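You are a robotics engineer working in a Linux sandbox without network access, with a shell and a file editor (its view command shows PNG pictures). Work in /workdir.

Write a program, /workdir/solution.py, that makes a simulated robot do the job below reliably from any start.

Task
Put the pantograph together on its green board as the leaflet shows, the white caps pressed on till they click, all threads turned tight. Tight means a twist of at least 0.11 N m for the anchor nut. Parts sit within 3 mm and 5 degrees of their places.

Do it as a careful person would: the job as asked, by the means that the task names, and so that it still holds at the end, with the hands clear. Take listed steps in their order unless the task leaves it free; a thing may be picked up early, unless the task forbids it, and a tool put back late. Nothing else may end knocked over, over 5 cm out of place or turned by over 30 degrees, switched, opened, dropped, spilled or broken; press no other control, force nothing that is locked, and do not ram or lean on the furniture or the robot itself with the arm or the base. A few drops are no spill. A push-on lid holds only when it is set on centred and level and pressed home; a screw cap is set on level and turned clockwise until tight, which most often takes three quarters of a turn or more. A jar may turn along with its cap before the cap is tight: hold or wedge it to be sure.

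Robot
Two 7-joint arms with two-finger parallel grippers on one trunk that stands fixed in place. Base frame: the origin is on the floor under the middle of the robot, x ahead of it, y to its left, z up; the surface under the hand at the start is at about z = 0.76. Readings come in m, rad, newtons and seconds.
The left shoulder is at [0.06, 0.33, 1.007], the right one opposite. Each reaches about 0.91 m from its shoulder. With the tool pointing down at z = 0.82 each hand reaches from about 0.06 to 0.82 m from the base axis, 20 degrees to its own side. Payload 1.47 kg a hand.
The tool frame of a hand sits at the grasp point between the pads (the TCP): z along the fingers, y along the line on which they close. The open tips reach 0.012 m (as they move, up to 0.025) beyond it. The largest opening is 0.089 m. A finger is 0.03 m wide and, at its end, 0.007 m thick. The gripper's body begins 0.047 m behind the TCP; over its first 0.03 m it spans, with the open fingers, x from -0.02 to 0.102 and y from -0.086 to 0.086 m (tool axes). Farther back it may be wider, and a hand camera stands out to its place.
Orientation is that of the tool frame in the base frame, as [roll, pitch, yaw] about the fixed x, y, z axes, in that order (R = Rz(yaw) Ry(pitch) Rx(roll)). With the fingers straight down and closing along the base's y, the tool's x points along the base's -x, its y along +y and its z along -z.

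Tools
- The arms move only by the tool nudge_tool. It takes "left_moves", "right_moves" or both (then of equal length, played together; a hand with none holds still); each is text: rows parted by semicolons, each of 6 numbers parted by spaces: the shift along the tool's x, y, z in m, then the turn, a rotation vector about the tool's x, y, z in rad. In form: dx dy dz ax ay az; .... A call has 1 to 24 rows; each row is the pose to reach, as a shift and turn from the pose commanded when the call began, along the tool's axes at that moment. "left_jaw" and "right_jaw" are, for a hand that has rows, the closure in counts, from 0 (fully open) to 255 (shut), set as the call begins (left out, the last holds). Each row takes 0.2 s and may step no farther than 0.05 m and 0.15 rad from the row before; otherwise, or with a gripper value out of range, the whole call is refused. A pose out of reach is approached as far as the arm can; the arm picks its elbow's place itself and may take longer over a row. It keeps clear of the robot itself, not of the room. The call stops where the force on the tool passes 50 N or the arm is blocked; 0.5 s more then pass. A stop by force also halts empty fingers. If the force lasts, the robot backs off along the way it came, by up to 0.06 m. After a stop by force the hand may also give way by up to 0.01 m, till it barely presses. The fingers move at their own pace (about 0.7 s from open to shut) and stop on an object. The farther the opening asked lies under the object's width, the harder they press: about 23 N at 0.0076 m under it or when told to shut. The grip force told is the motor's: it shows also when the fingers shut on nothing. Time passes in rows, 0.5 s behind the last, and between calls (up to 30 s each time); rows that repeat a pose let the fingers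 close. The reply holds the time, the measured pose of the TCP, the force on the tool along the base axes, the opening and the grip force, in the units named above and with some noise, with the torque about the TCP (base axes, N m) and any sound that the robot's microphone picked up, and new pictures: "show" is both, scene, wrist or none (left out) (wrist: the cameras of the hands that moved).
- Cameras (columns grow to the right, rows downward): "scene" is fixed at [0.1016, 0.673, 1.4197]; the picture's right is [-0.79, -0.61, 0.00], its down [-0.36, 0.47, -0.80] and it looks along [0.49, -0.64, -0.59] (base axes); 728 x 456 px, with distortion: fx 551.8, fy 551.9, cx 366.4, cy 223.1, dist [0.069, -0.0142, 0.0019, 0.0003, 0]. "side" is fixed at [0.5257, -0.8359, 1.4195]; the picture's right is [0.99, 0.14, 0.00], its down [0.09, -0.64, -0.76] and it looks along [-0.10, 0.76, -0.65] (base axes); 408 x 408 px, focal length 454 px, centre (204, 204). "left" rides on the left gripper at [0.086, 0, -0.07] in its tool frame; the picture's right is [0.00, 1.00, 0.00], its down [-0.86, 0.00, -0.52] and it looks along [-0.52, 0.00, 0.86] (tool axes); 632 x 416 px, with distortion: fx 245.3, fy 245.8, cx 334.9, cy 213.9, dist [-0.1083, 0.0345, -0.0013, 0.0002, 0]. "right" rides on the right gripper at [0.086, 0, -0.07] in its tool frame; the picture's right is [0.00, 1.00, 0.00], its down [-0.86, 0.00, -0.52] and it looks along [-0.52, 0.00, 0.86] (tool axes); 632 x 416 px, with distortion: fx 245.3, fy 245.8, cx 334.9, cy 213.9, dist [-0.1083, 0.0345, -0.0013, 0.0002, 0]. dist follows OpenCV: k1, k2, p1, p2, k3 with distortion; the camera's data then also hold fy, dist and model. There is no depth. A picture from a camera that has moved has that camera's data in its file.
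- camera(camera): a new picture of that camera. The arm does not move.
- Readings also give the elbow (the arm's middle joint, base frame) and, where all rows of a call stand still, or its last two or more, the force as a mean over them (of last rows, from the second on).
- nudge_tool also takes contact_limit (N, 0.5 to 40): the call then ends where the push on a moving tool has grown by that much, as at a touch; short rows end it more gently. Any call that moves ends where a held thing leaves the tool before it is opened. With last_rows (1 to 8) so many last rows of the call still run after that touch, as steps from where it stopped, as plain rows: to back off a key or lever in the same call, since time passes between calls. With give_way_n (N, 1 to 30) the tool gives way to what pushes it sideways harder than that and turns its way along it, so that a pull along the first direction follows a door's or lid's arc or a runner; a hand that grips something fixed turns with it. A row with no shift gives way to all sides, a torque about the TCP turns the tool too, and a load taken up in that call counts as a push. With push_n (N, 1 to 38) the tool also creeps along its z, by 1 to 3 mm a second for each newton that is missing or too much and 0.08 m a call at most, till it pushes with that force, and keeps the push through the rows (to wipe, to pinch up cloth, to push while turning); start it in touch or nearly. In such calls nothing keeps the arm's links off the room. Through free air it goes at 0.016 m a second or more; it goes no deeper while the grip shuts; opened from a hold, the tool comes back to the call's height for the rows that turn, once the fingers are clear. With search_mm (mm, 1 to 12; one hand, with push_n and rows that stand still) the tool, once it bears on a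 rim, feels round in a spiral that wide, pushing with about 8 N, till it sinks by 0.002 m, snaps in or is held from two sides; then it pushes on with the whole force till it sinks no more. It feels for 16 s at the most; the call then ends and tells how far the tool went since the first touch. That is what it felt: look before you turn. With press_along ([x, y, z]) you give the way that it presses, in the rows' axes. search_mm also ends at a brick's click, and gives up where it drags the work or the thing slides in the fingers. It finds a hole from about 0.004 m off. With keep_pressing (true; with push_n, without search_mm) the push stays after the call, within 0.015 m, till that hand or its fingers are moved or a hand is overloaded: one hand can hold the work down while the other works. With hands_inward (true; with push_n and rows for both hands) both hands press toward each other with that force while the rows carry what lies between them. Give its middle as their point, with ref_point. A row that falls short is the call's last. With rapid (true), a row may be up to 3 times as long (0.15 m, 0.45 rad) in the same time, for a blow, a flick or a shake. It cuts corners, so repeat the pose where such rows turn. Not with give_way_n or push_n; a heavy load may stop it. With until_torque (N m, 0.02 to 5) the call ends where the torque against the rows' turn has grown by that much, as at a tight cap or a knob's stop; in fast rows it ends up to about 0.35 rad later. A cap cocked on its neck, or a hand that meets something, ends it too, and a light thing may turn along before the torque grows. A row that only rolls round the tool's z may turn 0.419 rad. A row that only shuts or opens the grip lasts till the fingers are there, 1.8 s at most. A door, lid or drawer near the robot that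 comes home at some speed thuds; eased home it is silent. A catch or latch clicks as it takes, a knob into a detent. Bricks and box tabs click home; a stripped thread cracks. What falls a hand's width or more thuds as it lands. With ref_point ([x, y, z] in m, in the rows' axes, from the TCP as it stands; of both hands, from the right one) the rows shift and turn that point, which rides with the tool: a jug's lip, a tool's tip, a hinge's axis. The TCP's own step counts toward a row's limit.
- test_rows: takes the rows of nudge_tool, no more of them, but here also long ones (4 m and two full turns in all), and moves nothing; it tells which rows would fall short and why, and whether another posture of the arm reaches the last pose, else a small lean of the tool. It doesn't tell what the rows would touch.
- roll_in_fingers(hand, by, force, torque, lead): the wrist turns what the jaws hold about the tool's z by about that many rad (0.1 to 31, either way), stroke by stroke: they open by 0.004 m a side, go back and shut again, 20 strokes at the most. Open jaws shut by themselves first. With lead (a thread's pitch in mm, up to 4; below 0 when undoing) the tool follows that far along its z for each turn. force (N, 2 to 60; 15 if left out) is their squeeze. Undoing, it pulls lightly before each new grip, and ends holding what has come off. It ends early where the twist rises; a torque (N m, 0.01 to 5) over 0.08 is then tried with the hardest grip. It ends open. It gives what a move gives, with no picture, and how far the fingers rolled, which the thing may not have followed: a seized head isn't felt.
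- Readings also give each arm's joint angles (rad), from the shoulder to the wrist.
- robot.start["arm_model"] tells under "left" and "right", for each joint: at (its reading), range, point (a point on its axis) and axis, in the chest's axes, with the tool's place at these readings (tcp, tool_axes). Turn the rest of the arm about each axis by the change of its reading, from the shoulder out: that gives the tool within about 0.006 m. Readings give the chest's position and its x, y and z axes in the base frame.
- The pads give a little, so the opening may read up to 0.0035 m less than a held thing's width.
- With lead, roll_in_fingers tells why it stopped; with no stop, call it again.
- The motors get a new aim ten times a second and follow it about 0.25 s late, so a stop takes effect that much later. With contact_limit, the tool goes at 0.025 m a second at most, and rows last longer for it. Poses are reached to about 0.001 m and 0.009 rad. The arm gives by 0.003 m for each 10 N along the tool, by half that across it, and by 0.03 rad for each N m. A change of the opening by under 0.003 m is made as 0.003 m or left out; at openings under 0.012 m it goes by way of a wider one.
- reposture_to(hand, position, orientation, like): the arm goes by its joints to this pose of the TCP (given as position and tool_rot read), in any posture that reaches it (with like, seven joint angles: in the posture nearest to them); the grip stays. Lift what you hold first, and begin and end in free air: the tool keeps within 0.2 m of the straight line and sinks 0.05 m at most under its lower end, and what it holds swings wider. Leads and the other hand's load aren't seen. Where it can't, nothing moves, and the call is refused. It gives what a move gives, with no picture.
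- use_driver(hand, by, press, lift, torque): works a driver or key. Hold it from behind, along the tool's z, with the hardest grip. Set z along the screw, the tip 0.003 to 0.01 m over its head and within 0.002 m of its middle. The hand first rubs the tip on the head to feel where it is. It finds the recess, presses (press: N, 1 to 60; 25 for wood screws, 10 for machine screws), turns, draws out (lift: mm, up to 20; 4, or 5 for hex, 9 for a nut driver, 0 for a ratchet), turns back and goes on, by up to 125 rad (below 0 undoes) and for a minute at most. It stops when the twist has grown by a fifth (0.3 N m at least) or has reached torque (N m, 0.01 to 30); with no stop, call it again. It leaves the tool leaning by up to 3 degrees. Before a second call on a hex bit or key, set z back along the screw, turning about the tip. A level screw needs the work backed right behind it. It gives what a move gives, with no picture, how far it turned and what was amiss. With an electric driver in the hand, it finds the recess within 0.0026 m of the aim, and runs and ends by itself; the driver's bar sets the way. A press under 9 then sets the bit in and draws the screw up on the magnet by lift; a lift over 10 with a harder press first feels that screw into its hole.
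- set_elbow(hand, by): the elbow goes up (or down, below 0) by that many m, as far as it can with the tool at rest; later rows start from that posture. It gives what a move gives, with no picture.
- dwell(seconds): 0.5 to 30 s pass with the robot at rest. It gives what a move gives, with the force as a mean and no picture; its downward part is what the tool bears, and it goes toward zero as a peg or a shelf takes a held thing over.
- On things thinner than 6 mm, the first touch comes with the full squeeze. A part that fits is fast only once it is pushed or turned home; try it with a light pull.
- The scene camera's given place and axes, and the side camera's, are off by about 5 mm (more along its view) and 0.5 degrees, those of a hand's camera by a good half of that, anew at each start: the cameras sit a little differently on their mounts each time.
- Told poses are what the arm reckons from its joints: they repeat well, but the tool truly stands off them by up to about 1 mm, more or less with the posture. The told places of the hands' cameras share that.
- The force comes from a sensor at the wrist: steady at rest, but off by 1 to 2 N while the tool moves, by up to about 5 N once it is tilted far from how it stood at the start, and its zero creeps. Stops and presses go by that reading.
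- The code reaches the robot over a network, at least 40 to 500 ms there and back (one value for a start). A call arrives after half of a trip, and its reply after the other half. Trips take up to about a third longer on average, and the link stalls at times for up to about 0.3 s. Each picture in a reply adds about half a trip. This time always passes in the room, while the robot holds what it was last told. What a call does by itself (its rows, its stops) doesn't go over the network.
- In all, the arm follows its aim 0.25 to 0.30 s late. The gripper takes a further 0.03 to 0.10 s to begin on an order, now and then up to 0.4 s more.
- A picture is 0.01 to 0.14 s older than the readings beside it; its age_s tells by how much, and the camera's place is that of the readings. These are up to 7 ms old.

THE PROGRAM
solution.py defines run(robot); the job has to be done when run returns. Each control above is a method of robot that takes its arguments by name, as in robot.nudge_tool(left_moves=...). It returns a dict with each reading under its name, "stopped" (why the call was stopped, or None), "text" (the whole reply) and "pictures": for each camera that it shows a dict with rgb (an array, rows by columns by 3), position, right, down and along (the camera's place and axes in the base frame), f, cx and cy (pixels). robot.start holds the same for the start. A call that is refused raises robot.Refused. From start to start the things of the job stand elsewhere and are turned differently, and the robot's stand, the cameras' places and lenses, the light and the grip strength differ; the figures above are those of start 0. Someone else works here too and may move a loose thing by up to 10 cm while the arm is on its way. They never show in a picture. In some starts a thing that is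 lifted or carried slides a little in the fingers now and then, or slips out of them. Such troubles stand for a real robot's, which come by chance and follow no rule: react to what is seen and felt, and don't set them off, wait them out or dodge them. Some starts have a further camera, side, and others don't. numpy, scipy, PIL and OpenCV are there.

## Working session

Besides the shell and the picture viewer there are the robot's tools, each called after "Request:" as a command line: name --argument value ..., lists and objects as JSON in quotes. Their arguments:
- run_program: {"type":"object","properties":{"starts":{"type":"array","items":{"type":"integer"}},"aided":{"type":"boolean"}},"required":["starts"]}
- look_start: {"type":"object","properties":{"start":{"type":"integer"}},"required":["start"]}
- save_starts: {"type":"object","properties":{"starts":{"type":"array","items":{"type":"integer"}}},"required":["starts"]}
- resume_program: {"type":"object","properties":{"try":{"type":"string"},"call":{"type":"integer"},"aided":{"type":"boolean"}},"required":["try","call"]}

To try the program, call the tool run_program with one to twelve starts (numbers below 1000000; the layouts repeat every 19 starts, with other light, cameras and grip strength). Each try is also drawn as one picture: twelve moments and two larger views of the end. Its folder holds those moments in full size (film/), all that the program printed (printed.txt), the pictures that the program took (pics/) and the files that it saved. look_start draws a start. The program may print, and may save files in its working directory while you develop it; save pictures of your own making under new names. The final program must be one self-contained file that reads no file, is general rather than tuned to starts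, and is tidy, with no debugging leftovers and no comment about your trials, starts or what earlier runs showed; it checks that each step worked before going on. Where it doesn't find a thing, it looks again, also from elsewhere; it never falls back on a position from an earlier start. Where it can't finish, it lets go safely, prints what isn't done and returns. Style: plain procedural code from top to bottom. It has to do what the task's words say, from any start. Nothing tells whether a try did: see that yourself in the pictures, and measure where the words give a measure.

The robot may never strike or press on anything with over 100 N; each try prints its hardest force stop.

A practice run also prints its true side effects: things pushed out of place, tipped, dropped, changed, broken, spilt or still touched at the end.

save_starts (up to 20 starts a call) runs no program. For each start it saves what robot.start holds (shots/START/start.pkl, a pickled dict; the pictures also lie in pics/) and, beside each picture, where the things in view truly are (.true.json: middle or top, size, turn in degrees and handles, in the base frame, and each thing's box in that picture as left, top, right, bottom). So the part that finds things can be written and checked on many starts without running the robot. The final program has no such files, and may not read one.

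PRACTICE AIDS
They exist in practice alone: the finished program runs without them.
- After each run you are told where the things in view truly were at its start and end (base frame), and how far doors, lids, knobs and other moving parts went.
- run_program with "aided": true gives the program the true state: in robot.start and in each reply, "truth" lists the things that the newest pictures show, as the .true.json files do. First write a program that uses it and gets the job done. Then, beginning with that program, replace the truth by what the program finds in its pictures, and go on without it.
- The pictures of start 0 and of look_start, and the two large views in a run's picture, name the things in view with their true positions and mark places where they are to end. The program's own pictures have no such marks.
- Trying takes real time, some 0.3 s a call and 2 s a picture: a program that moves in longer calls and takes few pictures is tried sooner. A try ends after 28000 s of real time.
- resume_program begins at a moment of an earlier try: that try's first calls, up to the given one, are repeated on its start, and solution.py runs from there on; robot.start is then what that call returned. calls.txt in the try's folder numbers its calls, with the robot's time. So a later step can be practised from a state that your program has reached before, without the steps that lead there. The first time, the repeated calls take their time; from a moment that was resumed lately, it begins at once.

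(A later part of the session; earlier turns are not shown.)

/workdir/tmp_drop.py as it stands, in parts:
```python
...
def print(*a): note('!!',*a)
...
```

```bash
cd /workdir && cp solution.py sol_056.py && sed -n 520,1080p solution.py
```

```text
def measure_tint(views):
    grid = board_point(plane_grid([0, 0], BOARD_HALF - 0.01, 0, 5 * MM))
    colours = [rgb[in_sight] for rgb, in_sight in (seen_at(view, view["rgb"], grid) for view in views)]
    STATE["tint"][views[0]["hand"]] = np.log(np.percentile(np.concatenate(colours), 60, axis=0) + 6).astype(np.float32)


# ---------------------------------------------------------------- the board

BRIGHTER = np.ones(3) / np.sqrt(3)
# A step from the board to the cloth that neither shade on the board nor the cloth's pattern shows.
TO_CLOTH = np.array([0.88, -0.41, -0.23])


def greenness(rgb):
    logs = np.log(rgb + 8)
    return ((logs[..., 1] - logs[..., 0] > 0.17) & (logs[..., 1] - logs[..., 2] > 0.06)
            & (logs[..., 1] - logs[..., 2] < 0.55)).astype(np.float32)


def board_point(local):
    origin, axes = STATE["board"]
    return origin + np.asarray(local) @ axes.T


def on_board(points):
    origin, axes = STATE["board"]
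    return (np.asarray(points) - origin) @ axes


def local_seat(step):
    """The pose, in the board's frame, of the part that this step fits."""
    _, spots, height = STEPS[step]
    first, last = SPOTS[spots[0]], SPOTS[spots[-1]]
    return (first + last) / 2 + UP * height * MM, turn(UP * bearing(last - first))


def seat(step):
    origin, axes = local_seat(step)
    return board_point(origin), STATE["board"][1] @ axes


def board_contour(view):
    """The edges of the board, its posts, its empty recesses and its arms that face this camera."""
    eye, done, parts = on_board(view["place"]), STATE["done"], []
    for axis in (0, 1):
        for side in (-1, 1):
            out, along = np.eye(3)[axis] * side, np.eye(3)[1 - axis] * (BOARD_HALF[1 - axis] - 3 * MM)
            middle = out * BOARD_HALF[axis] - UP * BOARD_THICK * (eye @ out > BOARD_HALF[axis])
            parts.append(line_contour(middle - along, middle + along, out, TO_CLOTH, 50))
    if "arm 1" not in done:
        parts.append(circle_contour(SPOTS["anchor"] + UP * ANCHOR_HEIGHT, POST_RADIUS, [-0.8, -0.5, 0.2]))
    if "arm 3" not in done:
        parts.append(circle_contour(SPOTS["boss"] + UP * BOSS_HEIGHT, POST_RADIUS, -BRIGHTER))
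    for name in RECESSES:
        if f"foot {name}" not in done:
            rim = circle_contour(SPOTS[name], RECESS_RADIUS, BRIGHTER, 40)
            parts.append(only(rim, dot(unit(rim[0] - eye), rim[2]) > 0.12))
    for step in done:
        if STEPS[step][0] in ARM_HOLES:
            origin, axes = local_seat(step)
            edges = placed(arm_contour(STEPS[step][0], (eye - origin) @ axes), origin, axes)
            nearest = np.min([length((edges[0] - spot)[:, :2]) for spot in SPOTS.values()], 0)
            parts.append(only(edges, nearest > 13 * MM))
    return placed(join(parts), *STATE["board"])


def best_rectangle(evidence, cell, half, rim):
    """Where a rectangle best covers the evidence, with none on a rim round it: score, cell and yaw."""
    size = np.arange(-int((length(half) + rim) / cell), int((length(half) + rim) / cell) + 1) * cell
    around = np.stack(np.meshgrid(size, size, [0], indexing="ij"), -1)[:, :, 0]
    best = (-np.inf, None, None)
    for yaw in np.arange(-np.pi / 2, np.pi / 2, 0.04):
        beyond = (np.abs(around @ turn(UP * yaw))[..., :2] - half).max(-1)
        inside, outside = beyond < 0, (beyond >= 0) & (beyond < rim)
        mask = (inside / inside.sum() - 0.7 * outside / outside.sum()).astype(np.float32)
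        scores = cv2.filter2D(evidence, -1, mask, borderType=cv2.BORDER_CONSTANT)
        index = np.unravel_index(scores.argmax(), scores.shape)
        best = max(best, (scores[index], index, yaw), key=lambda entry: entry[0])
    return best


def spot_board(views):
    """A rough pose of the board, from the green that the views show on its plane."""
    grid = plane_grid([0.58, 0.0], [0.42, 0.6], TABLE_Z + BOARD_THICK, 4 * MM)
    total, count = 0.0, 0.3
    for view in views:
        green, in_sight = seen_at(view, greenness(view["rgb"]), grid)
        total, count = total + green * in_sight, count + in_sight
    evidence = ((total - 0.4 * (count - 0.3)) / count).astype(np.float32)
    score, index, yaw = best_rectangle(evidence, 4 * MM, BOARD_HALF, 0.02)
    if score < 0.15:
        raise Setback("the board is not in sight")
    STATE["board"] = grid[index], turn(UP * yaw)


def orient_board(views):
    """Of the two ways round, take the one with the white boss and the brass post in place."""
    origin, axes = STATE["board"]
    ring = circle_contour(np.zeros(3), 7 * MM, BRIGHTER)[0]
    scores = []
    for way in (axes, axes @ turn(UP * np.pi)):
        green = [np.zeros(1)]
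        for name, height in (("anchor", ANCHOR_HEIGHT), ("boss", BOSS_HEIGHT)):
            for view in views:
                rgb, in_sight = seen_at(view, view["rgb"], origin + (SPOTS[name] + UP * height + ring) @ way.T)
                green.append(greenness(rgb)[in_sight] - 0.5)
        scores.append((np.concatenate(green).sum(), way))
    STATE["board"] = origin, min(scores, key=lambda entry: entry[0])[1]


def fit_board(views, reaches=(5, 3, 2), mount=False):
    """Refine the board's pose on its edges and, if asked, the mount of the views' camera too.
    Returns the share of edges found."""
    hand = views[0]["hand"]
    loose = 1e-6 if not mount else 1.0
    spread = np.array([0.02, 0.02, 1e-6 if mount else 0.5 * MM, 0.0015, 0.0015, 0.1,
                       *[0.01 * loose] * 3, *[0.01 * loose] * 3])
    for reach in reaches:
        origin, axes = STATE["board"]
        rows, wanted, weights, expected = [], [], [], 0
        for view in views:
            points, normals, offsets, size, found = find_edges(view, board_contour(view), reach)
            own = -np.c_[normals @ view["axes"].T, cross(points - view["place"], normals) @ view["axes"].T]
            rows.append(np.c_[normals, cross(points - origin, normals), own * mount][found])
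            wanted.append(offsets[found])
            weights.append(1 / (0.6 * size[found]))
            expected += len(found)
        drift = np.r_[0, 0, origin[2] - TABLE_Z - BOARD_THICK, swing(UP, axes[:, 2])[:2], np.zeros(7)]
        step, met = robust_step(np.concatenate(rows), np.concatenate(wanted), np.concatenate(weights),
                                np.diag(1 / spread), -drift / spread, 0.35 * reach)
        STATE["board"] = origin + step[:3], turn(step[3:6]) @ axes
        if mount:
            STATE["mount"][hand] = STATE["mount"][hand] + step[6:]
            for view in views:
                apply_mount(view)
    return met.sum() / max(expected, 60)


# ---------------------------------------------------------------- the shapes of the small parts

# Each is a stack of cylinders (from, to, radius) up its axis, from the middle of the widest one.
SHAPES = {kind: np.array(stack) * MM for kind, stack in {
    "foot": [(-7, 7, 11), (7, 25, 2.4)],
    "tracer": [(-7, 7, 11), (7, 25, 2.4)],
    "cap": [(-6.5, 6.5, 9)],
    "nut": [(-3.5, 3.5, 11), (-8.5, -3.5, 6)],
    "ring": [(-5.5, 5.5, 13)],
    "holder": [(-8, 8, 7), (-19, -8, 2.4), (-22.5, -19, 1.8), (-25, -22.5, 0.6), (8, 23, 2.8)]}.items()}
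BORES = {"cap": [(-6.5 * MM, 2.4 * MM)], "nut": [(-8.5 * MM, 2.2 * MM), (3.5 * MM, 2.2 * MM)],
         "ring": [(-5.5 * MM, 2.7 * MM), (5.5 * MM, 2.7 * MM)]}
ARM_HOLES = {"long": np.linspace(-103.1, 103.1, 7) * MM, "short": np.linspace(-51.55, 51.55, 3) * MM}
ARM_HALF = {"long": np.array([113.1, 8, 2.5]) * MM, "short": np.array([61.55, 8, 2.5]) * MM}
# A loose arm lies on two cleats. This is one of them, and how far out it stands as a share of half the arm.
CLEAT = [(-10 * MM, -2.5 * MM, 7.5 * MM)]
CLEAT_AT = 0.6
# Rolled further than this about its length, an arm does not fall flat by itself.
ON_EDGE = 1.2


def ray_hits(shape, points, rays, nearest):
    """Whether rays, in a part's own frame, pass through it beyond that distance."""
    a = rays[..., 0] ** 2 + rays[..., 1] ** 2 + 1e-12
    b = points[..., 0] * rays[..., 0] + points[..., 1] * rays[..., 1]
    c = points[..., 0] ** 2 + points[..., 1] ** 2
    climb = np.where(np.abs(rays[..., 2]) < 1e-9, 1e-9, rays[..., 2])
    hit = False
    for low, high, radius in shape:
        root = np.sqrt(np.maximum(b * b - a * (c - radius ** 2), 0))
        ends = (low - points[..., 2]) / climb, (high - points[..., 2]) / climb
        enter = np.maximum(np.maximum((-b - root) / a, np.minimum(*ends)), nearest)
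        hit = hit | (np.minimum((-b + root) / a, np.maximum(*ends)) > enter)
    return hit


def part_contour(kind, base, axis, eye, spacing=1.5 * MM):
    """The edges of a part seen from the eye, for one pose or an array of poses.
    Returns points, tangents, outward directions, which are in sight and which are outline."""
    shape = SHAPES[kind]
    along = dot(eye - base, axis)[..., None]
    towards = eye - base - along * axis
    across = length(towards)[..., None]
    frame = np.stack([unit(towards), cross(axis, unit(towards)), axis], -2)
    zero = 0 * across
    rims = [(z, radius, side) for low, high, radius in shape for z, side in ((low, -1), (high, 1))
            if not any(z in other[:2] and other[2] > radius for other in shape)]
    pieces = []
    for z, radius, side in rims + [(z, radius, 0) for z, radius in BORES.get(kind, [])]:
        count = int(2 * np.pi * radius / spacing / 2) * 2 + 2
        out = flat(zero + (np.arange(count) + 0.5) * 2 * np.pi / count)
        pieces.append((radius * out + UP * z, cross(UP, out), out + UP * side))
    for low, high, radius in shape:
        heights = np.arange(low + spacing / 2, high, spacing)
        for side in (-1, 1):
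            out = flat(side * np.arccos(np.minimum(radius / (across + 1e-9), 1)) + 0 * heights)
            pieces.append((radius * out + UP * heights[:, None], UP + 0 * out, out))
    points, tangents, outwards = (np.concatenate(column, -2) for column in zip(*pieces))
    rays = unit(np.stack([across, zero, along], -1) - points)
    normals = unit(cross(tangents, rays))
    normals *= np.where(dot(normals, outwards) < 0, -1, 1)[..., None]
    visible = ~ray_hits(shape, points + 0.02 * MM * outwards, rays, 0.2 * MM)
    outline = visible & ~ray_hits(shape, points + 0.7 * MM * normals, rays, -1.0)
    return base[..., None, :] + points @ frame, tangents @ frame, normals @ frame, visible, outline


def find_any_edges(view, points, tangents, outwards, reach):
    """Like find_edges, for edges whose colours aren't known; the nearer of two equal ones wins."""
    lines, normals, size, in_sight = across_contour(view, points, tangents, outwards, reach + 1)
    values = np.maximum(sample(view["rgb"], lines, cv2.INTER_CUBIC), 1)
    steps, light_steps = (length(v[:, 2:] - v[:, :-2]) for v in (values, values ** 1.9))
    away = np.linspace(-1, 1, steps.shape[1])
    summit = light_steps >= ndimage.maximum_filter1d(light_steps, 3, axis=1)
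    index = (np.sqrt(steps) * summit * (1 - 0.6 * away ** 2))[:, 1:-1].argmax(1) + 1
    offset, _ = peak(light_steps * (np.abs(np.arange(steps.shape[1]) - index[:, None]) <= 1))
    strength = steps[np.arange(len(index)), index]
    trust = np.clip(strength / 12, 0, 1) * (strength > 3) * (np.abs(offset) < reach)
    return points[in_sight], normals[in_sight], (offset * size)[in_sight], size[in_sight], trust[in_sight]


def roll_of(pose):
    """How far an arm is rolled about its length from lying flat."""
    return np.arctan2(abs(pose[1][2, 1]), abs(pose[1][2, 2]))


def arm_contour(kind, eye, roll=0.0):
    """The outline and the holes of a wooden arm, in its own frame like the eye.
    The holes of an arm that stands on its edge don't show dark."""
    half, parts = ARM_HALF[kind], []
    for way, first, second in ((0, 1, 2), (1, 2, 0), (2, 0, 1)):
        along = np.eye(3)[way] * (half[way] - 1.5 * MM)
        for a, b in product((-1, 1), repeat=2):
            out = a * np.eye(3)[first] + b * np.eye(3)[second]
            if (a * eye[first] > half[first]) != (b * eye[second] > half[second]):
                parts.append(line_contour(out * half - along, out * half + along, out, [-0.8, 0.25, 0.35],
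                                          (32, 8, 2)[way]))
    for x in ARM_HOLES[kind]:
        hole = np.array([x, 0, half[2] * np.sign(eye[2])])
        if abs(unit(eye - hole)[2]) > 0.25 and roll < ON_EDGE:
            parts.append(circle_contour(hole, 2.75 * MM, [0.75, 0.65, 0], 14))
    return join(parts)


def edges_of(kind, pose, view, reach, floor=0.0):
    """A part's edges matched to a view, but for those that are sunk under the floor."""
    origin, axes = pose
    if kind in ARM_HOLES:
        return find_edges(view, placed(arm_contour(kind, (view["place"] - origin) @ axes, roll_of(pose)), *pose), reach)
    points, tangents, outwards, visible, _ = part_contour(kind, origin, axes[:, 2], view["place"], MM)
    visible &= points[:, 2] > floor
    return find_any_edges(view, points[visible], tangents[visible], outwards[visible], reach)


def fit_pose(kind, pose, views, spread, frame=np.eye(3), reaches=(4, 3, 2, 2), floor=0.0):
    """Refine a part's pose on its edges. The spread tells how far it may be off, along and about
    the frame's axes; a seventh unknown takes up the blur that swells or shrinks an outline.
    Returns the pose and the share of its edges that are in place."""
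    origin, axes = pose
    prior = np.eye(7)
    prior[:6, :6] = np.kron(np.eye(2), frame.T)
    prior /= np.r_[spread, 0.3 * MM][:, None]
    for reach in reaches:
        points, normals, offsets, size, trust = join(edges_of(kind, (origin, axes), view, reach, floor)
                                                     for view in views)
        drift = np.r_[origin - pose[0], turn_of(axes @ pose[1].T), 0]
        rows, weights = np.c_[normals, cross(points - origin, normals), np.ones(len(size))], trust / (0.8 * size)
        step, _ = robust_step(rows, offsets, weights, prior, -prior @ drift, 0.5 * reach)
        origin, axes = origin + step[:3], turn(step[3:6]) @ axes
    in_place = trust / (1 + ((offsets - rows @ step) / size) ** 2)
    return (origin, axes), in_place.sum() / max(len(trust), 30)


# ---------------------------------------------------------------- finding the parts

def disc(radius):
    """A round kernel; the radius is in cells."""
    size = np.arange(-int(radius), int(radius) + 1)
    return (np.hypot(size[:, None], size) <= radius).astype(np.float32)


def upright(axis):
    """The frame whose z is this axis."""
    return turn(swing(UP, axis))


def tilt_of(pose):
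    return np.arccos(np.clip(pose[1][2, 2], -1, 1))


def depth_below(kind, axes):
    """How far the lowest point of a small part with this axis lies under its middle."""
    climb = axes[..., 2]
    return np.max([radius * np.sqrt(np.maximum(1 - climb ** 2, 0)) - end * climb
                   for low, high, radius in SHAPES[kind] for end in (low, high)], 0)


def body_colour(kind):
    """Black and white both glint and shade, so outlines go by their common grey."""
    return "grey" if COLOUR_OF[kind] in ("black", "white") else COLOUR_OF[kind]


def spot_blobs(views, colour, middle, half):
    """Middles of round patches of a colour on the table that the views agree on, the clearest first."""
    cell = 1.5 * MM
    inner = disc(6.5 * MM / cell)
    rim = disc(21 * MM / cell) - np.pad(disc(15.5 * MM / cell), 4)
    grids = np.array([plane_grid(middle, half, TABLE_Z + z * MM, cell) for z in (7, 12, 17, 22)])
    votes = [colour_votes(views, colour, grid) for grid in grids]
    filled, around = (np.array([cv2.filter2D(layer, -1, kernel / kernel.sum()) for layer in votes])
                      for kernel in (inner, rim))
    ground = sum(colour_votes(views, name, grids[0]) for name in ("mat", "board", "yellow", "lattice"))
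    scores = (filled - 0.7 * around) * (filled > 0.55) * (cv2.filter2D(ground, -1, rim / rim.sum()) > 0.4)
    tops = (scores >= ndimage.maximum_filter(scores, (7, 13, 13))) & (scores > (0.42 if colour == "brass" else 0.55))
    blobs = []
    for point in grids[tops][np.argsort(-scores[tops])]:
        if all(length((point - other)[:2]) > 14 * MM for other in blobs):
            blobs.append(point)
    return blobs


def edge_maps(view):
    """For eight directions, how strong an edge that runs that way is near each pixel, from 0 to 1."""
    if "edges" not in view:
        gx, gy = (cv2.Sobel(view["rgb"], -1, k, 1 - k, scale=0.125) for k in (1, 0))
        xx, xy, yy = dot(gx, gx), dot(gx, gy), dot(gy, gy)
        size = np.sqrt(xx + yy)
        across = ((xx * s * s - 2 * xy * s * c + yy * c * c) / (size ** 2 + 1e-3)
                  for c, s, _ in flat(np.arange(8) * np.pi / 8).tolist())
        maps = (cv2.GaussianBlur(share ** 2 * size / (size + 5), (0, 0), 0.8) for share in across)
        view["edges"] = np.array([cv2.convertScaleAbs(image, alpha=255) for image in maps])
    return view["edges"] / np.float32(255)


def inner_points(kind):
    """Points inside a small part with the colour that each shows and its weight."""
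    low, high, radius = SHAPES[kind][0]
    rim = flat(np.arange(8) * np.pi / 4) * (radius - 2 * MM)
    pieces = [(np.r_[rim + UP * (low + 2 * MM), rim + UP * (high - 2 * MM)], body_colour(kind), 0.5)]
    return pieces + [(UP * np.linspace(start + 2 * MM, end - 2 * MM, 4)[:, None], "grey", 0.2)
                     for start, end, thickness in SHAPES[kind] if 2 * MM < thickness < 3 * MM]


@lru_cache
def frames_all_round(count):
    """The upright frame, and so many more with their z spread evenly over all directions."""
    index = np.arange(count) + 0.5
    climb = 1 - 2 * index / max(count, 1)
    axes = flat(index * 2.39996) * np.sqrt(1 - climb ** 2)[:, None] + UP * climb[:, None]
    return np.array([upright(axis) for axis in (UP, *axes)])


def resting_poses(kind, middle, views, count):
    """The likeliest distinct poses of a small part resting on the ground near a middle; the first is upright."""
    frames = frames_all_round(300 * (count > 1))
    axes = frames[:, :, 2]
    origins = middle * [1, 1, 0] + UP * (LEVELS[1] + depth_below(kind, axes))[:, None]
    shifts = np.array([plane_grid([0, 0], 7.5 * MM, z - LEVELS[1], 1.5 * MM) for z in LEVELS]).reshape(-1, 3)
    scores = np.zeros((len(axes), len(shifts)))
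    for view in views:
        height, width = view["clear"].shape
        steps = project(view, origins[0] + shifts)[0] - project(view, origins[0])[0]
        steps = steps.round().astype(int) @ [1, width]

        def gather(maps, points, layers, weights):
            pixels = project(view, points)[0].round().astype(int)
            weights = weights * seen_at(view, view["clear"], points)[1] / weights.sum(1, keepdims=True)
            starts = layers * height * width + pixels @ [1, width]
            return np.array([weight @ (maps.take(start[:, None] + steps, mode="clip") - 0.35)
                             for start, weight in zip(starts, weights.astype(np.float32))])

        points, tangents, _, visible, _ = part_contour(kind, origins, axes, view["place"], 4 * MM)
        along = project(view, points + tangents * MM)[0] - project(view, points)[0]
        scores += gather(edge_maps(view), points, np.round(bearing(along) * 8 / np.pi).astype(int) % 8, visible)
        for points, colour, weight in inner_points(kind):
            points = origins[:, None] + points @ frames.transpose(0, 2, 1)
            scores += weight * gather(colour_map(view, colour), points, 0, np.ones(points.shape[:2]))
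    poses = []
    for _ in range(count):
        way = scores.max(1).argmax() if poses else 0
        poses.append((origins[way] + shifts[scores[way].argmax()], frames[way]))
        scores[axes @ axes[way] > 0.97] = -np.inf
    return poses


def likeness(kind, pose, edges, views):
    """How surely a small part lies in this pose: its edges are in place, its colour fills its
    outline and ends there, and it rests on something."""
    origin, axes = pose
    fill = spill = 0.0
    for view in views:
        points, _, outwards, _, outline = part_contour(kind, origin, axes[:, 2], view["place"], 2 * MM)
        body = outline & (length(cross(points - origin, axes[:, 2])) > 5 * MM)
        points, outwards = points[body], outwards[body]
        inside = np.r_[points - 2.5 * MM * outwards, (points + origin) / 2]
        fill += np.mean(np.multiply(*seen_at(view, colour_map(view, COLOUR_OF[kind]), inside)))
        spill += np.mean(seen_at(view, colour_map(view, body_colour(kind)), points + 3 * MM * outwards)[0])
    gap = np.abs(origin[2] - depth_below(kind, axes[:, 2]) - LEVELS).min()
    return edges + 0.5 * (fill - spill) / (len(views) + 0.5) - min(0.15, 0.03 * max(0, gap / MM - 1.5))


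def settle(kind, middle, views, count):
    """The pose of a small part of this kind near this middle that fits the views best, and how well."""
    close = min(length(view["place"] - middle) for view in views) < 0.17
    fits = [fit_pose(kind, pose, views, [3 * MM] * 3 + [0.2] * 3, reaches=reaches)
            for pose in resting_poses(kind, middle, views, count)
            for reaches in [(3, 3, 2, 2)] + [(7, 5, 4, 3, 2, 2)] * int(close)]
    return max(((pose, likeness(kind, pose, edges, views)) for pose, edges in fits), key=lambda fit: fit[1])


def settle_arm(kind, pose, views):
    """The pose of an arm near this one, flat or on its edge, that fits the views best, and how well."""
    axes = turn(UP * bearing(pose[1][:, 0])) @ turn([0, -np.arcsin(pose[1][2, 0]), 0])
    return max((fit_pose(kind, (pose[0], axes @ turn([roll, 0, 0])), views, [5 * MM] * 3 + [0.1, 0.1, 0.1],
                         reaches=(6, 5, 4, 3, 2, 2)) for roll in (0, np.pi / 2)), key=lambda fit: fit[1])


def arm_over_line(kind, origin, axes, views):
    """An arm may lie high or low, or slope across others. Of the poses over this line on the table,
    this is the one with the most wood in it and the least round it."""
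    end = ARM_HALF[kind][0] / MM
    quarter = [(x, y, weight) for x in np.linspace(5, end - 3, 8) for y, weight in ((5, 1), (12, -0.5))]
    quarter += [(end - 3, 4, 0.7), (end + 3, 4, -0.7), (end + 8, 4, -0.4)]
    marks = np.array([(a * x, b * y, 2.5, weight) for x, y, weight in quarter for a in (-1, 1) for b in (-1, 1)])
    shifts = np.array([*product(range(-48, 49, 6), (-3, 0, 3), range(3, 40, 4))]) * MM
    origins = origin + shifts @ axes.T
    frames = axes @ np.array([turn([0, pitch, 0]) for pitch in np.linspace(-0.3, 0.3, 13)])
    points = origins[:, None, None] + marks[:, :3] * MM @ frames.transpose(0, 2, 1)
    scores = colour_votes(views, "wood", points) @ marks[:, 3]
    place, way = np.unravel_index(scores.argmax(), scores.shape)
    return origins[place], frames[way]


def covers(kind, pose, points, margin):
    """Whether points lie over or under an arm."""
    return (np.abs((points - pose[0]) @ turn(UP * bearing(pose[1][:, 0]))) < ARM_HALF[kind] + margin)[..., :2].all(-1)


def spot_arms(views, middle, half):
    """The arms that lie loose round this middle, from the colour of their wood. The wood of an arm that
    is known counts for less, and so does that of a patch that has been tried, such as on the leaflet."""
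    cell = 2.5 * MM
    grids = np.array([plane_grid(middle, half, TABLE_Z + z * MM, cell) for z in (10, 18, 26, 34)])
    wood, arms = np.max([colour_votes(views, "wood", grid) for grid in grids], 0), []
    known = [(STEPS[step][0], seat(step)) for step in STATE["done"] if STEPS[step][0] in ARM_HALF]

    def under(some, points):
        return sum((covers(*arm, points, 5 * MM) for arm in some), np.zeros(points.shape[:-1])) > 0

    for kind in ARM_HALF:
        tried, wanted = [], len(arms) + still_wanted(kind)
        while len(arms) < wanted and len(tried) < 4:
            evidence = wood * np.where(under(known + tried, grids[0]), np.float32(0.4), 1)
            score, index, yaw = best_rectangle(evidence, cell, ARM_HALF[kind][:2], 6 * MM)
            line = grids[0][index] * [1, 1, 0] + UP * TABLE_Z, turn(UP * yaw)
            pose, edges = settle_arm(kind, arm_over_line(kind, *line, views), views)
            if score > 0.25 and edges > 0.45 and under(known, skin(kind, pose)).mean() < 0.9:
                arms.append({"kind": kind, "pose": pose, "score": edges + score})
                known.append((kind, pose))
            else:
                tried.append((kind, line))
    return arms


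def boss_edges(pose, views):
    """How far the views bear out the nut's boss and bore in this pose."""
    points, _, offsets, size, trust = join(edges_of("nut", pose, view, 2) for view in views)
    fine = length(cross(points - pose[0], pose[1][:, 2])) < SHAPES["nut"][0][2] - MM
    return (trust / (1 + (offsets / size) ** 2) - 0.4)[fine].sum()


def bore_below(pose, views):
    """How clearly the views show a cap's dark bore in the lower face of this pose, and none in the upper."""
    ring, total = flat(np.arange(12) * np.pi / 6) @ pose[1].T, 0.0
    for view, end in product(views, (-1, 1)):
        face = pose[0] + end * SHAPES["cap"][0][1] * pose[1][:, 2]
        if end * unit(view["place"] - face) @ pose[1][:, 2] > 0.25:
            inner, outer = (seen_at(view, view["rgb"], face + radius * MM * ring)[0].mean(-1) for radius in (1.2, 5))
            total += end * (inner.mean() / (np.median(outer) + 1) - 0.9)
    return total


def blunter_on_top(pose, views):
    """The holder's upper pin ends square and its lower one in a point. This is how much more of their
    bright metal the views show at the corners of the upper end of this pose than of the lower."""
    along = np.outer([1, -1], np.arange(20.5, 22.6, 0.5) * MM)[..., None] * pose[1][:, 2]
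    across = np.outer([1, -1], np.array([1.5, 2, 2.5, 3.75, 4.4, 5]) * MM).reshape(-1, 1, 1, 1)
    total = 0.0
    for view in views:
        side = unit(cross(pose[1][:, 2], pose[0] - view["place"]))
        rgb, in_sight = seen_at(view, view["rgb"], pose[0] + along + across * side)
        upper, lower = np.tile([1, 1, 1, -1, -1, -1], 2) @ rgb.min(-1).mean(-1)
        total += (upper - lower) * in_sight.all()
    return total


def right_way_round(kind, pose, views):
    """Of a pose and the same upside down, the one that the views bear out. Only the ring has no right way."""
    ways = [pose, (pose[0], pose[1] * [1, -1, -1])]
    if kind in ("foot", "tracer"):
        return pose
    if kind == "ring":
        return max(ways, key=lambda way: way[1][2, 2])
    evidence = {"nut": boss_edges, "cap": bore_below, "holder": blunter_on_top}[kind]
    ways = [fit_pose(kind, way, views, [2 * MM] * 3 + [0.1] * 3, reaches=(3, 2, 2))[0] for way in ways]
    return max(ways, key=lambda way: evidence(way, views))


def identify(colour, middle, views, count):
    """The small part of this colour that best explains the views near this middle, of so many poses tried."""
    views = [view for view in views if seen_at(view, view["clear"], middle[None])[1][0]]
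    parts = [{"kind": None, "pose": (middle, np.eye(3)), "score": 0.0}]
    for kind in SHAPES:
        if body_colour(kind) == colour and len(views) > 1:
            pose, score = settle(kind, middle, views, count)
            parts.append({"kind": kind, "pose": pose, "score": score})
    return max(parts, key=lambda part: part["score"])


# ---------------------------------------------------------------- what stands in the way

CELL = 2 * MM
MAP_HALF = np.array([0.36, 0.64])
MARGINS = np.array([2, 4, 8, 14]) * MM
WIDE = 0.022
OVER_PARTS = TABLE_Z + 0.04
PARKED = np.array([0.32, 0.45, 1.0])
# The palm, the camera, the box behind the palm and the wrist, in the tool frame.
HAND_BOXES = [((-0.03, 0.03), (-0.047, 0.047), (-0.12, -0.047)), ((0.06, 0.103), (-0.02, 0.02), (-0.1, -0.047)),
              ((-0.062, -0.03), (-0.03, 0.03), (-0.13, -0.085)), ((-0.05, 0.05), (-0.058, 0.058), (-0.31, -0.12))]


def cells(points):
    """The indices of points in a height map."""
    index = ((points[..., :2] - STATE["home"][:2] + MAP_HALF) / CELL).round().astype(int)
    return tuple(np.moveaxis(np.clip(index, 0, (2 * MAP_HALF / CELL).round().astype(int) - 1), -1, 0))


def grow(image, radius):
    return cv2.dilate(image.astype(np.float32), disc(radius / CELL).astype(np.uint8))


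def wider_than(mask, radius):
    return grow(grow(~mask, radius) == 0, radius) > 0


def lattice(box, spacing):
    """Points all over the faces of a box."""
    sides = [np.linspace(low, high, int((high - low) / spacing) + 2) for low, high in box]
    points = np.stack(np.meshgrid(*sides), -1).reshape(-1, 3)
    return points[(points[:, :, None] == np.array(box)).any((1, 2))]


@lru_cache
def surface(kind):
    """Points all over a part, in its own frame."""
    if kind in ARM_HALF:
        return lattice([(-half, half) for half in ARM_HALF[kind]], 1.8 * MM)
    pieces = []
    for low, high, radius in {**SHAPES, **POSTS, "cleat": CLEAT}[kind]:
        points = lattice([(-radius, radius), (-radius, radius), (low, high)], 1.2 * MM)
        points[:, :2] *= np.minimum(1, radius / (length(points[:, :2]) + 1e-9))[:, None]
```

View /workdir/runs/056_start129/film.png

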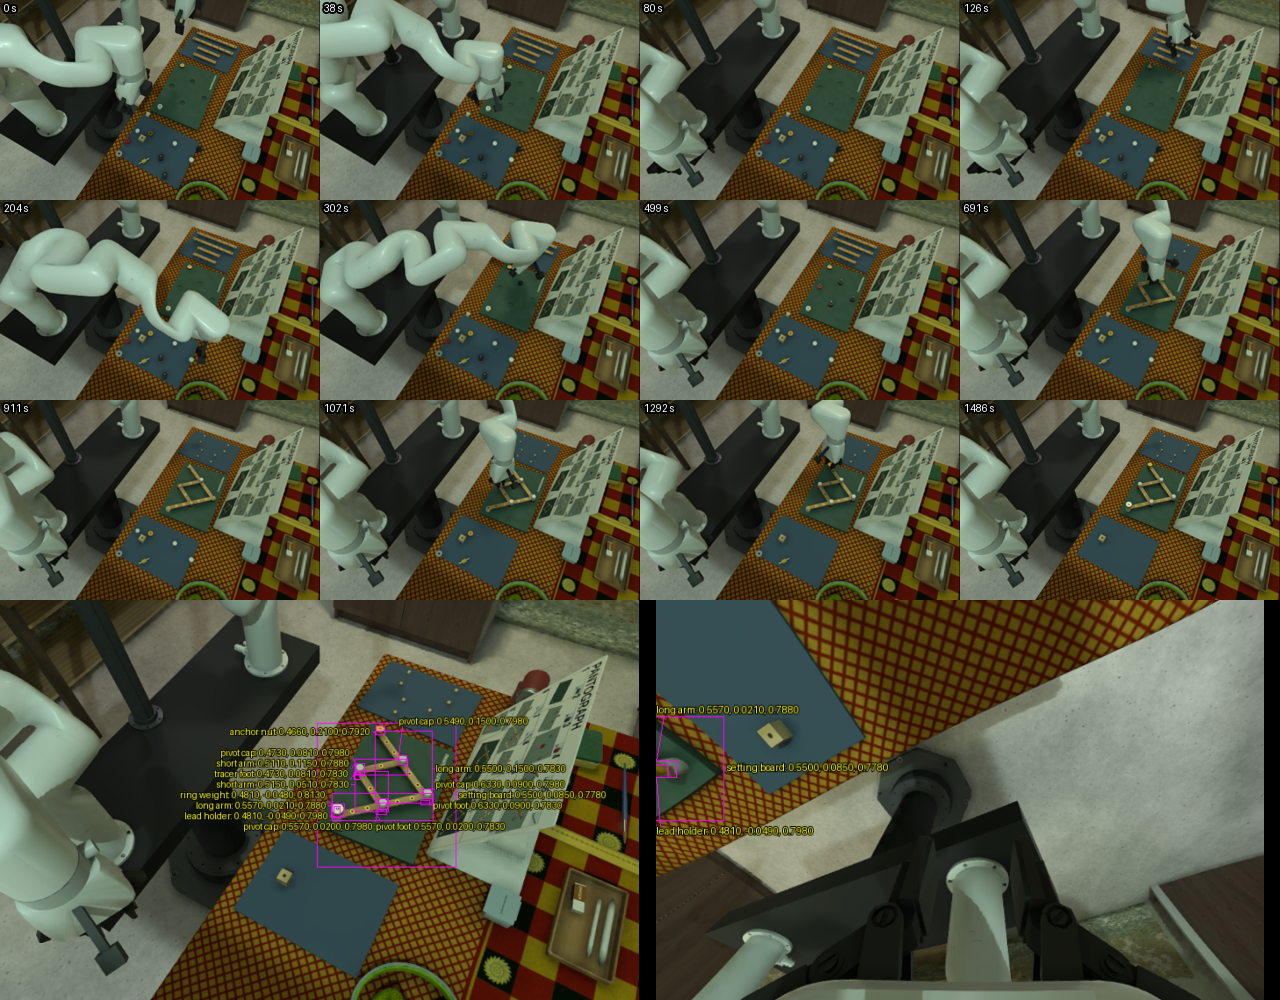

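```bash
cd /workdir && ls runs/056_start129 runs/056_start129/film; ls runs/056_start129/pics | head -30; head -40 runs/056_start129/calls.txt | cut -c1-170
```

```text
runs/056_start129:
calls.txt
film
film.png
pics
printed.txt
solution.py

runs/056_start129/film:
00_0s.png
01_38s.png
02_80s.png
03_126s.png
04_204s.png
05_302s.png
06_499s.png
07_691s.png
08_911s.png
09_1071s.png
10_1292s.png
11_1486s.png
000_left.json
000_left.png
000_right.json
000_right.png
000_scene.json
000_scene.png
000_side.json
000_side.png
007_right.json
007_right.png
009_right.json
009_right.png
010_right.json
010_right.png
012_right.json
012_right.png
013_right.json
013_right.png
015_right.json
015_right.png
016_right.json
016_right.png
018_right.json
018_right.png
021_right.json
021_right.png
022_right.json
022_right.png
024_right.json
024_right.png
1 5.6 s nudge_tool
2 7.9 s nudge_tool
3 11.8 s nudge_tool
4 13.7 s reposture_to
5 17.8 s nudge_tool
6 21.1 s nudge_tool
7 24.5 s nudge_tool
8 27.8 s nudge_tool
9 31.0 s nudge_tool
10 34.3 s nudge_tool
11 37.9 s nudge_tool
12 41.3 s nudge_tool
13 47.1 s nudge_tool
14 51.2 s nudge_tool
15 54.6 s nudge_tool
16 58.0 s nudge_tool
17 61.3 s nudge_tool
18 64.4 s nudge_tool
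19 67.8 s nudge_tool
20 71.3 s nudge_tool
21 74.8 s nudge_tool
22 80.5 s nudge_tool
23 84.6 s nudge_tool
24 87.9 s nudge_tool
25 91.4 s nudge_tool
26 94.7 s nudge_tool
27 97.9 s nudge_tool
28 101.2 s nudge_tool
29 104.8 s nudge_tool
30 107.3 s nudge_tool
31 109.1 s reposture_to
32 112.8 s nudge_tool
33 118.7 s nudge_tool
34 119.6 s nudge_tool
35 122.8 s nudge_tool
36 125.9 s nudge_tool
37 128.9 s nudge_tool
38 132.0 s nudge_tool
39 135.6 s nudge_tool
40 139.1 s nudge_tool
```

```bash
cd /workdir && python3 - <<'E'
import cv2,glob,numpy as np,json
fs=sorted(glob.glob('runs/056_start129/film/*.png'))[2:8]
ims=[cv2.imread(f) for f in fs]
print(ims[0].shape)
h,w=ims[0].shape[:2]
cr=[]
for f,i in zip(fs,ims):
    c=cv2.resize(i[int(h*.1):int(h*.85),int(w*.35):int(w*.9)],None,fx=1.2,fy=1.2)
    cv2.putText(c,f.split('_')[-1],(5,20),0,0.7,(0,255,255),2)
    cr.append(c)
cv2.imwrite('v/b129.png',np.vstack([np.hstack(cr[:3]),np.hstack(cr[3:])]))
E
sed -n 40,110p runs/056_start129/calls.txt | tr '\n' ';' | sed 's/nudge_tool//g'; ls runs/056_start129/pics | grep png | sed -n 20,70p | tr '\n' ' '
```

```text
(400, 640, 3)
40 139.1 s ;41 142.1 s ;42 145.4 s ;43 150.2 s ;44 153.3 s ;45 156.4 s ;46 159.6 s ;47 162.0 s ;48 163.9 s reposture_to;49 167.0 s ;50 170.2 s ;51 173.3 s ;52 176.3 s ;53 203.5 s ;54 208.1 s ;55 212.7 s ;56 224.9 s ;57 227.6 s ;58 229.7 s ;59 231.6 s ;60 234.5 s ;61 236.3 s ;62 238.6 s ;63 240.2 s ;64 241.7 s ;65 246.7 s ;66 251.3 s ;67 255.8 s ;68 269.5 s ;69 272.3 s ;70 274.3 s ;71 276.2 s ;72 280.9 s ;73 283.0 s ;74 284.8 s ;75 287.5 s ;76 289.1 s ;77 290.6 s ;78 294.3 s ;79 298.1 s ;80 301.9 s ;81 307.1 s ;82 311.7 s ;83 316.3 s ;84 332.6 s ;85 333.5 s ;86 336.2 s ;87 338.3 s ;88 340.2 s ;89 345.3 s ;90 346.8 s ;91 348.7 s ;92 350.8 s ;93 353.4 s ;94 355.5 s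 ;95 357.0 s ;96 362.1 s ;97 365.0 s ;98 368.7 s ;99 372.5 s ;100 377.7 s ;101 380.0 s ;102 384.6 s ;103 389.3 s ;104 404.3 s ;105 407.0 s ;106 409.1 s ;107 411.0 s ;108 415.3 s ;109 417.2 s ;110 419.4 s ;031_right.png 035_left.png 036_left.png 038_left.png 039_left.png 041_left.png 042_left.png 044_left.png 048_left.png 051_left.png 052_left.png 053_left.png 055_left.png 056_left.png 057_left.png 059_left.png 060_left.png 063_right.png 064_right.png 066_right.png 067_right.png 071_right.png 072_right.png 073_right.png 075_right.png 076_right.png 078_right.png 079_right.png 080_right.png 083_right.png 091_right.png 092_right.png 094_right.png 095_right.png 098_right.png 100_right.png 101_right.png 107_right.png 108_right.png 109_right.png 111_right.png 112_right.png 113_right.png 116_right.png 118_right.png 121_right.png 122_right.png 129_right.png 130_right.png 131_right.png 134_right.png 
```

View /workdir/v/b129.png

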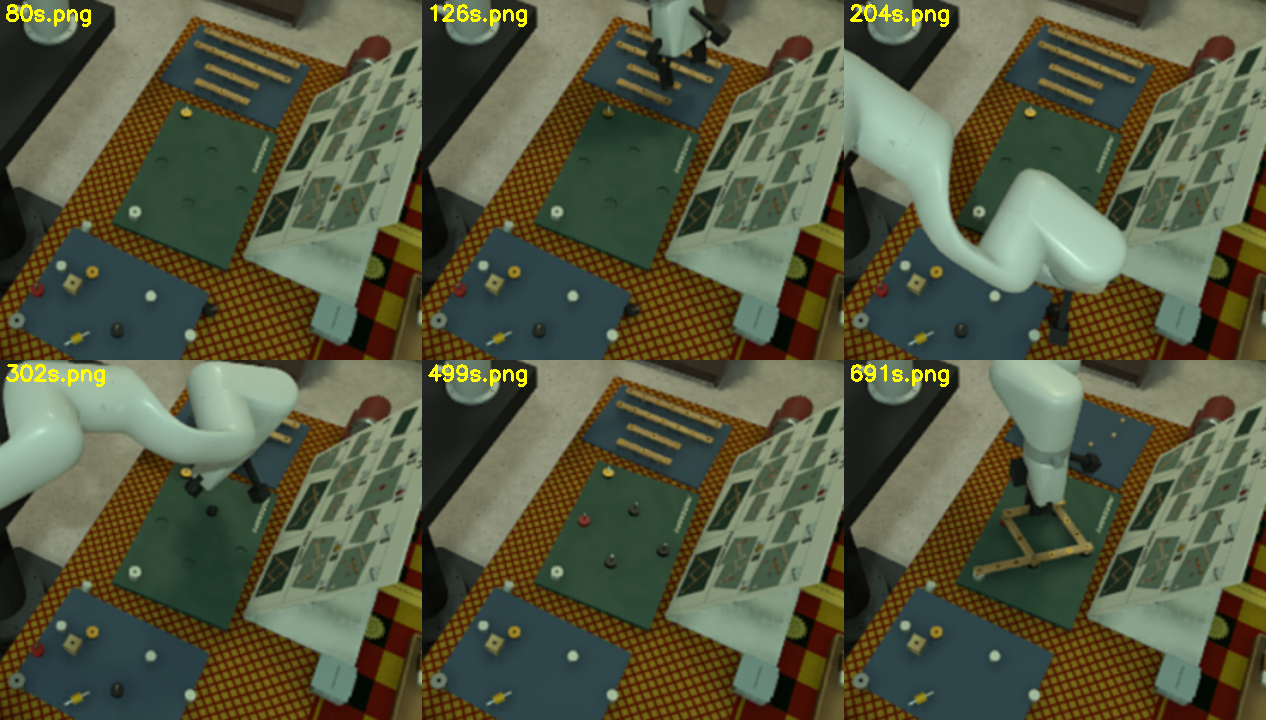

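```bash
cd /workdir && python3 - <<'E'
import cv2,glob,numpy as np,json
fs=sorted(glob.glob('runs/056_start129/film/*.png'))
fs=[fs[i] for i in (0,7,8,9,10,11)]
ims=[cv2.imread(f) for f in fs]
h,w=ims[0].shape[:2]
cr=[]
for f,i in zip(fs,ims):
    c=cv2.resize(i[int(h*.1):int(h*.85),int(w*.35):int(w*.9)],None,fx=1.2,fy=1.2)
    cv2.putText(c,f.split('_')[-1],(5,20),0,0.7,(0,255,255),2)
    cr.append(c)
cv2.imwrite('v/b129b.png',np.vstack([np.hstack(cr[:3]),np.hstack(cr[3:])]))
E
sed -n 175,260p runs/056_start129/calls.txt | tr '\n' ';' | sed 's/nudge_tool//g'
```

```text
175 635.1 s ;176 636.6 s ;177 641.9 s ;178 643.0 s ;179 646.7 s ;180 650.5 s ;181 655.6 s ;182 659.8 s ;183 663.9 s ;184 668.4 s ;185 671.1 s ;186 673.2 s ;187 675.1 s ;188 678.8 s ;189 680.8 s ;190 683.1 s ;191 685.8 s ;192 687.1 s ;193 688.5 s ;194 691.0 s ;195 693.6 s ;196 694.9 s ;197 696.4 s ;198 698.8 s ;199 701.5 s ;200 702.7 s ;201 704.2 s ;202 706.5 s ;203 709.2 s ;204 710.4 s ;205 711.9 s ;206 714.2 s ;207 716.9 s ;208 718.2 s ;209 719.6 s ;210 722.0 s ;211 724.6 s ;212 725.9 s ;213 727.4 s ;214 731.1 s ;215 732.8 s ;216 734.3 s ;217 739.8 s ;218 740.6 s ;219 744.4 s ;220 748.2 s ;221 752.3 s ;222 757.4 s ;223 758.9 s ;224 763.5 s ;225 768.0 s ;226 778.2 s ;227 783.5 s ;228 784.5 s ;229 787.3 s ;230 789.6 s ;231 791.5 s ;232 794.8 s ;233 796.5 s ;234 798.7 s ;235 800.4 s ;236 801.8 s ;237 807.0 s ;238 807.8 s ;239 812.9 s ;240 814.2 s ;241 818.8 s ;242 823.3 s ;243 832.2 s ;244 837.2 s ;245 838.7 s ;246 841.4 s ;247 843.5 s ;248 845.5 s ;249 850.4 s ;250 852.4 s ;251 854.2 s ;252 856.9 s ;253 861.2 s ;254 862.8 s ;255 864.3 s ;256 868.4 s ;257 872.2 s ;258 876.0 s ;259 880.1 s ;260 882.6 s ;
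```

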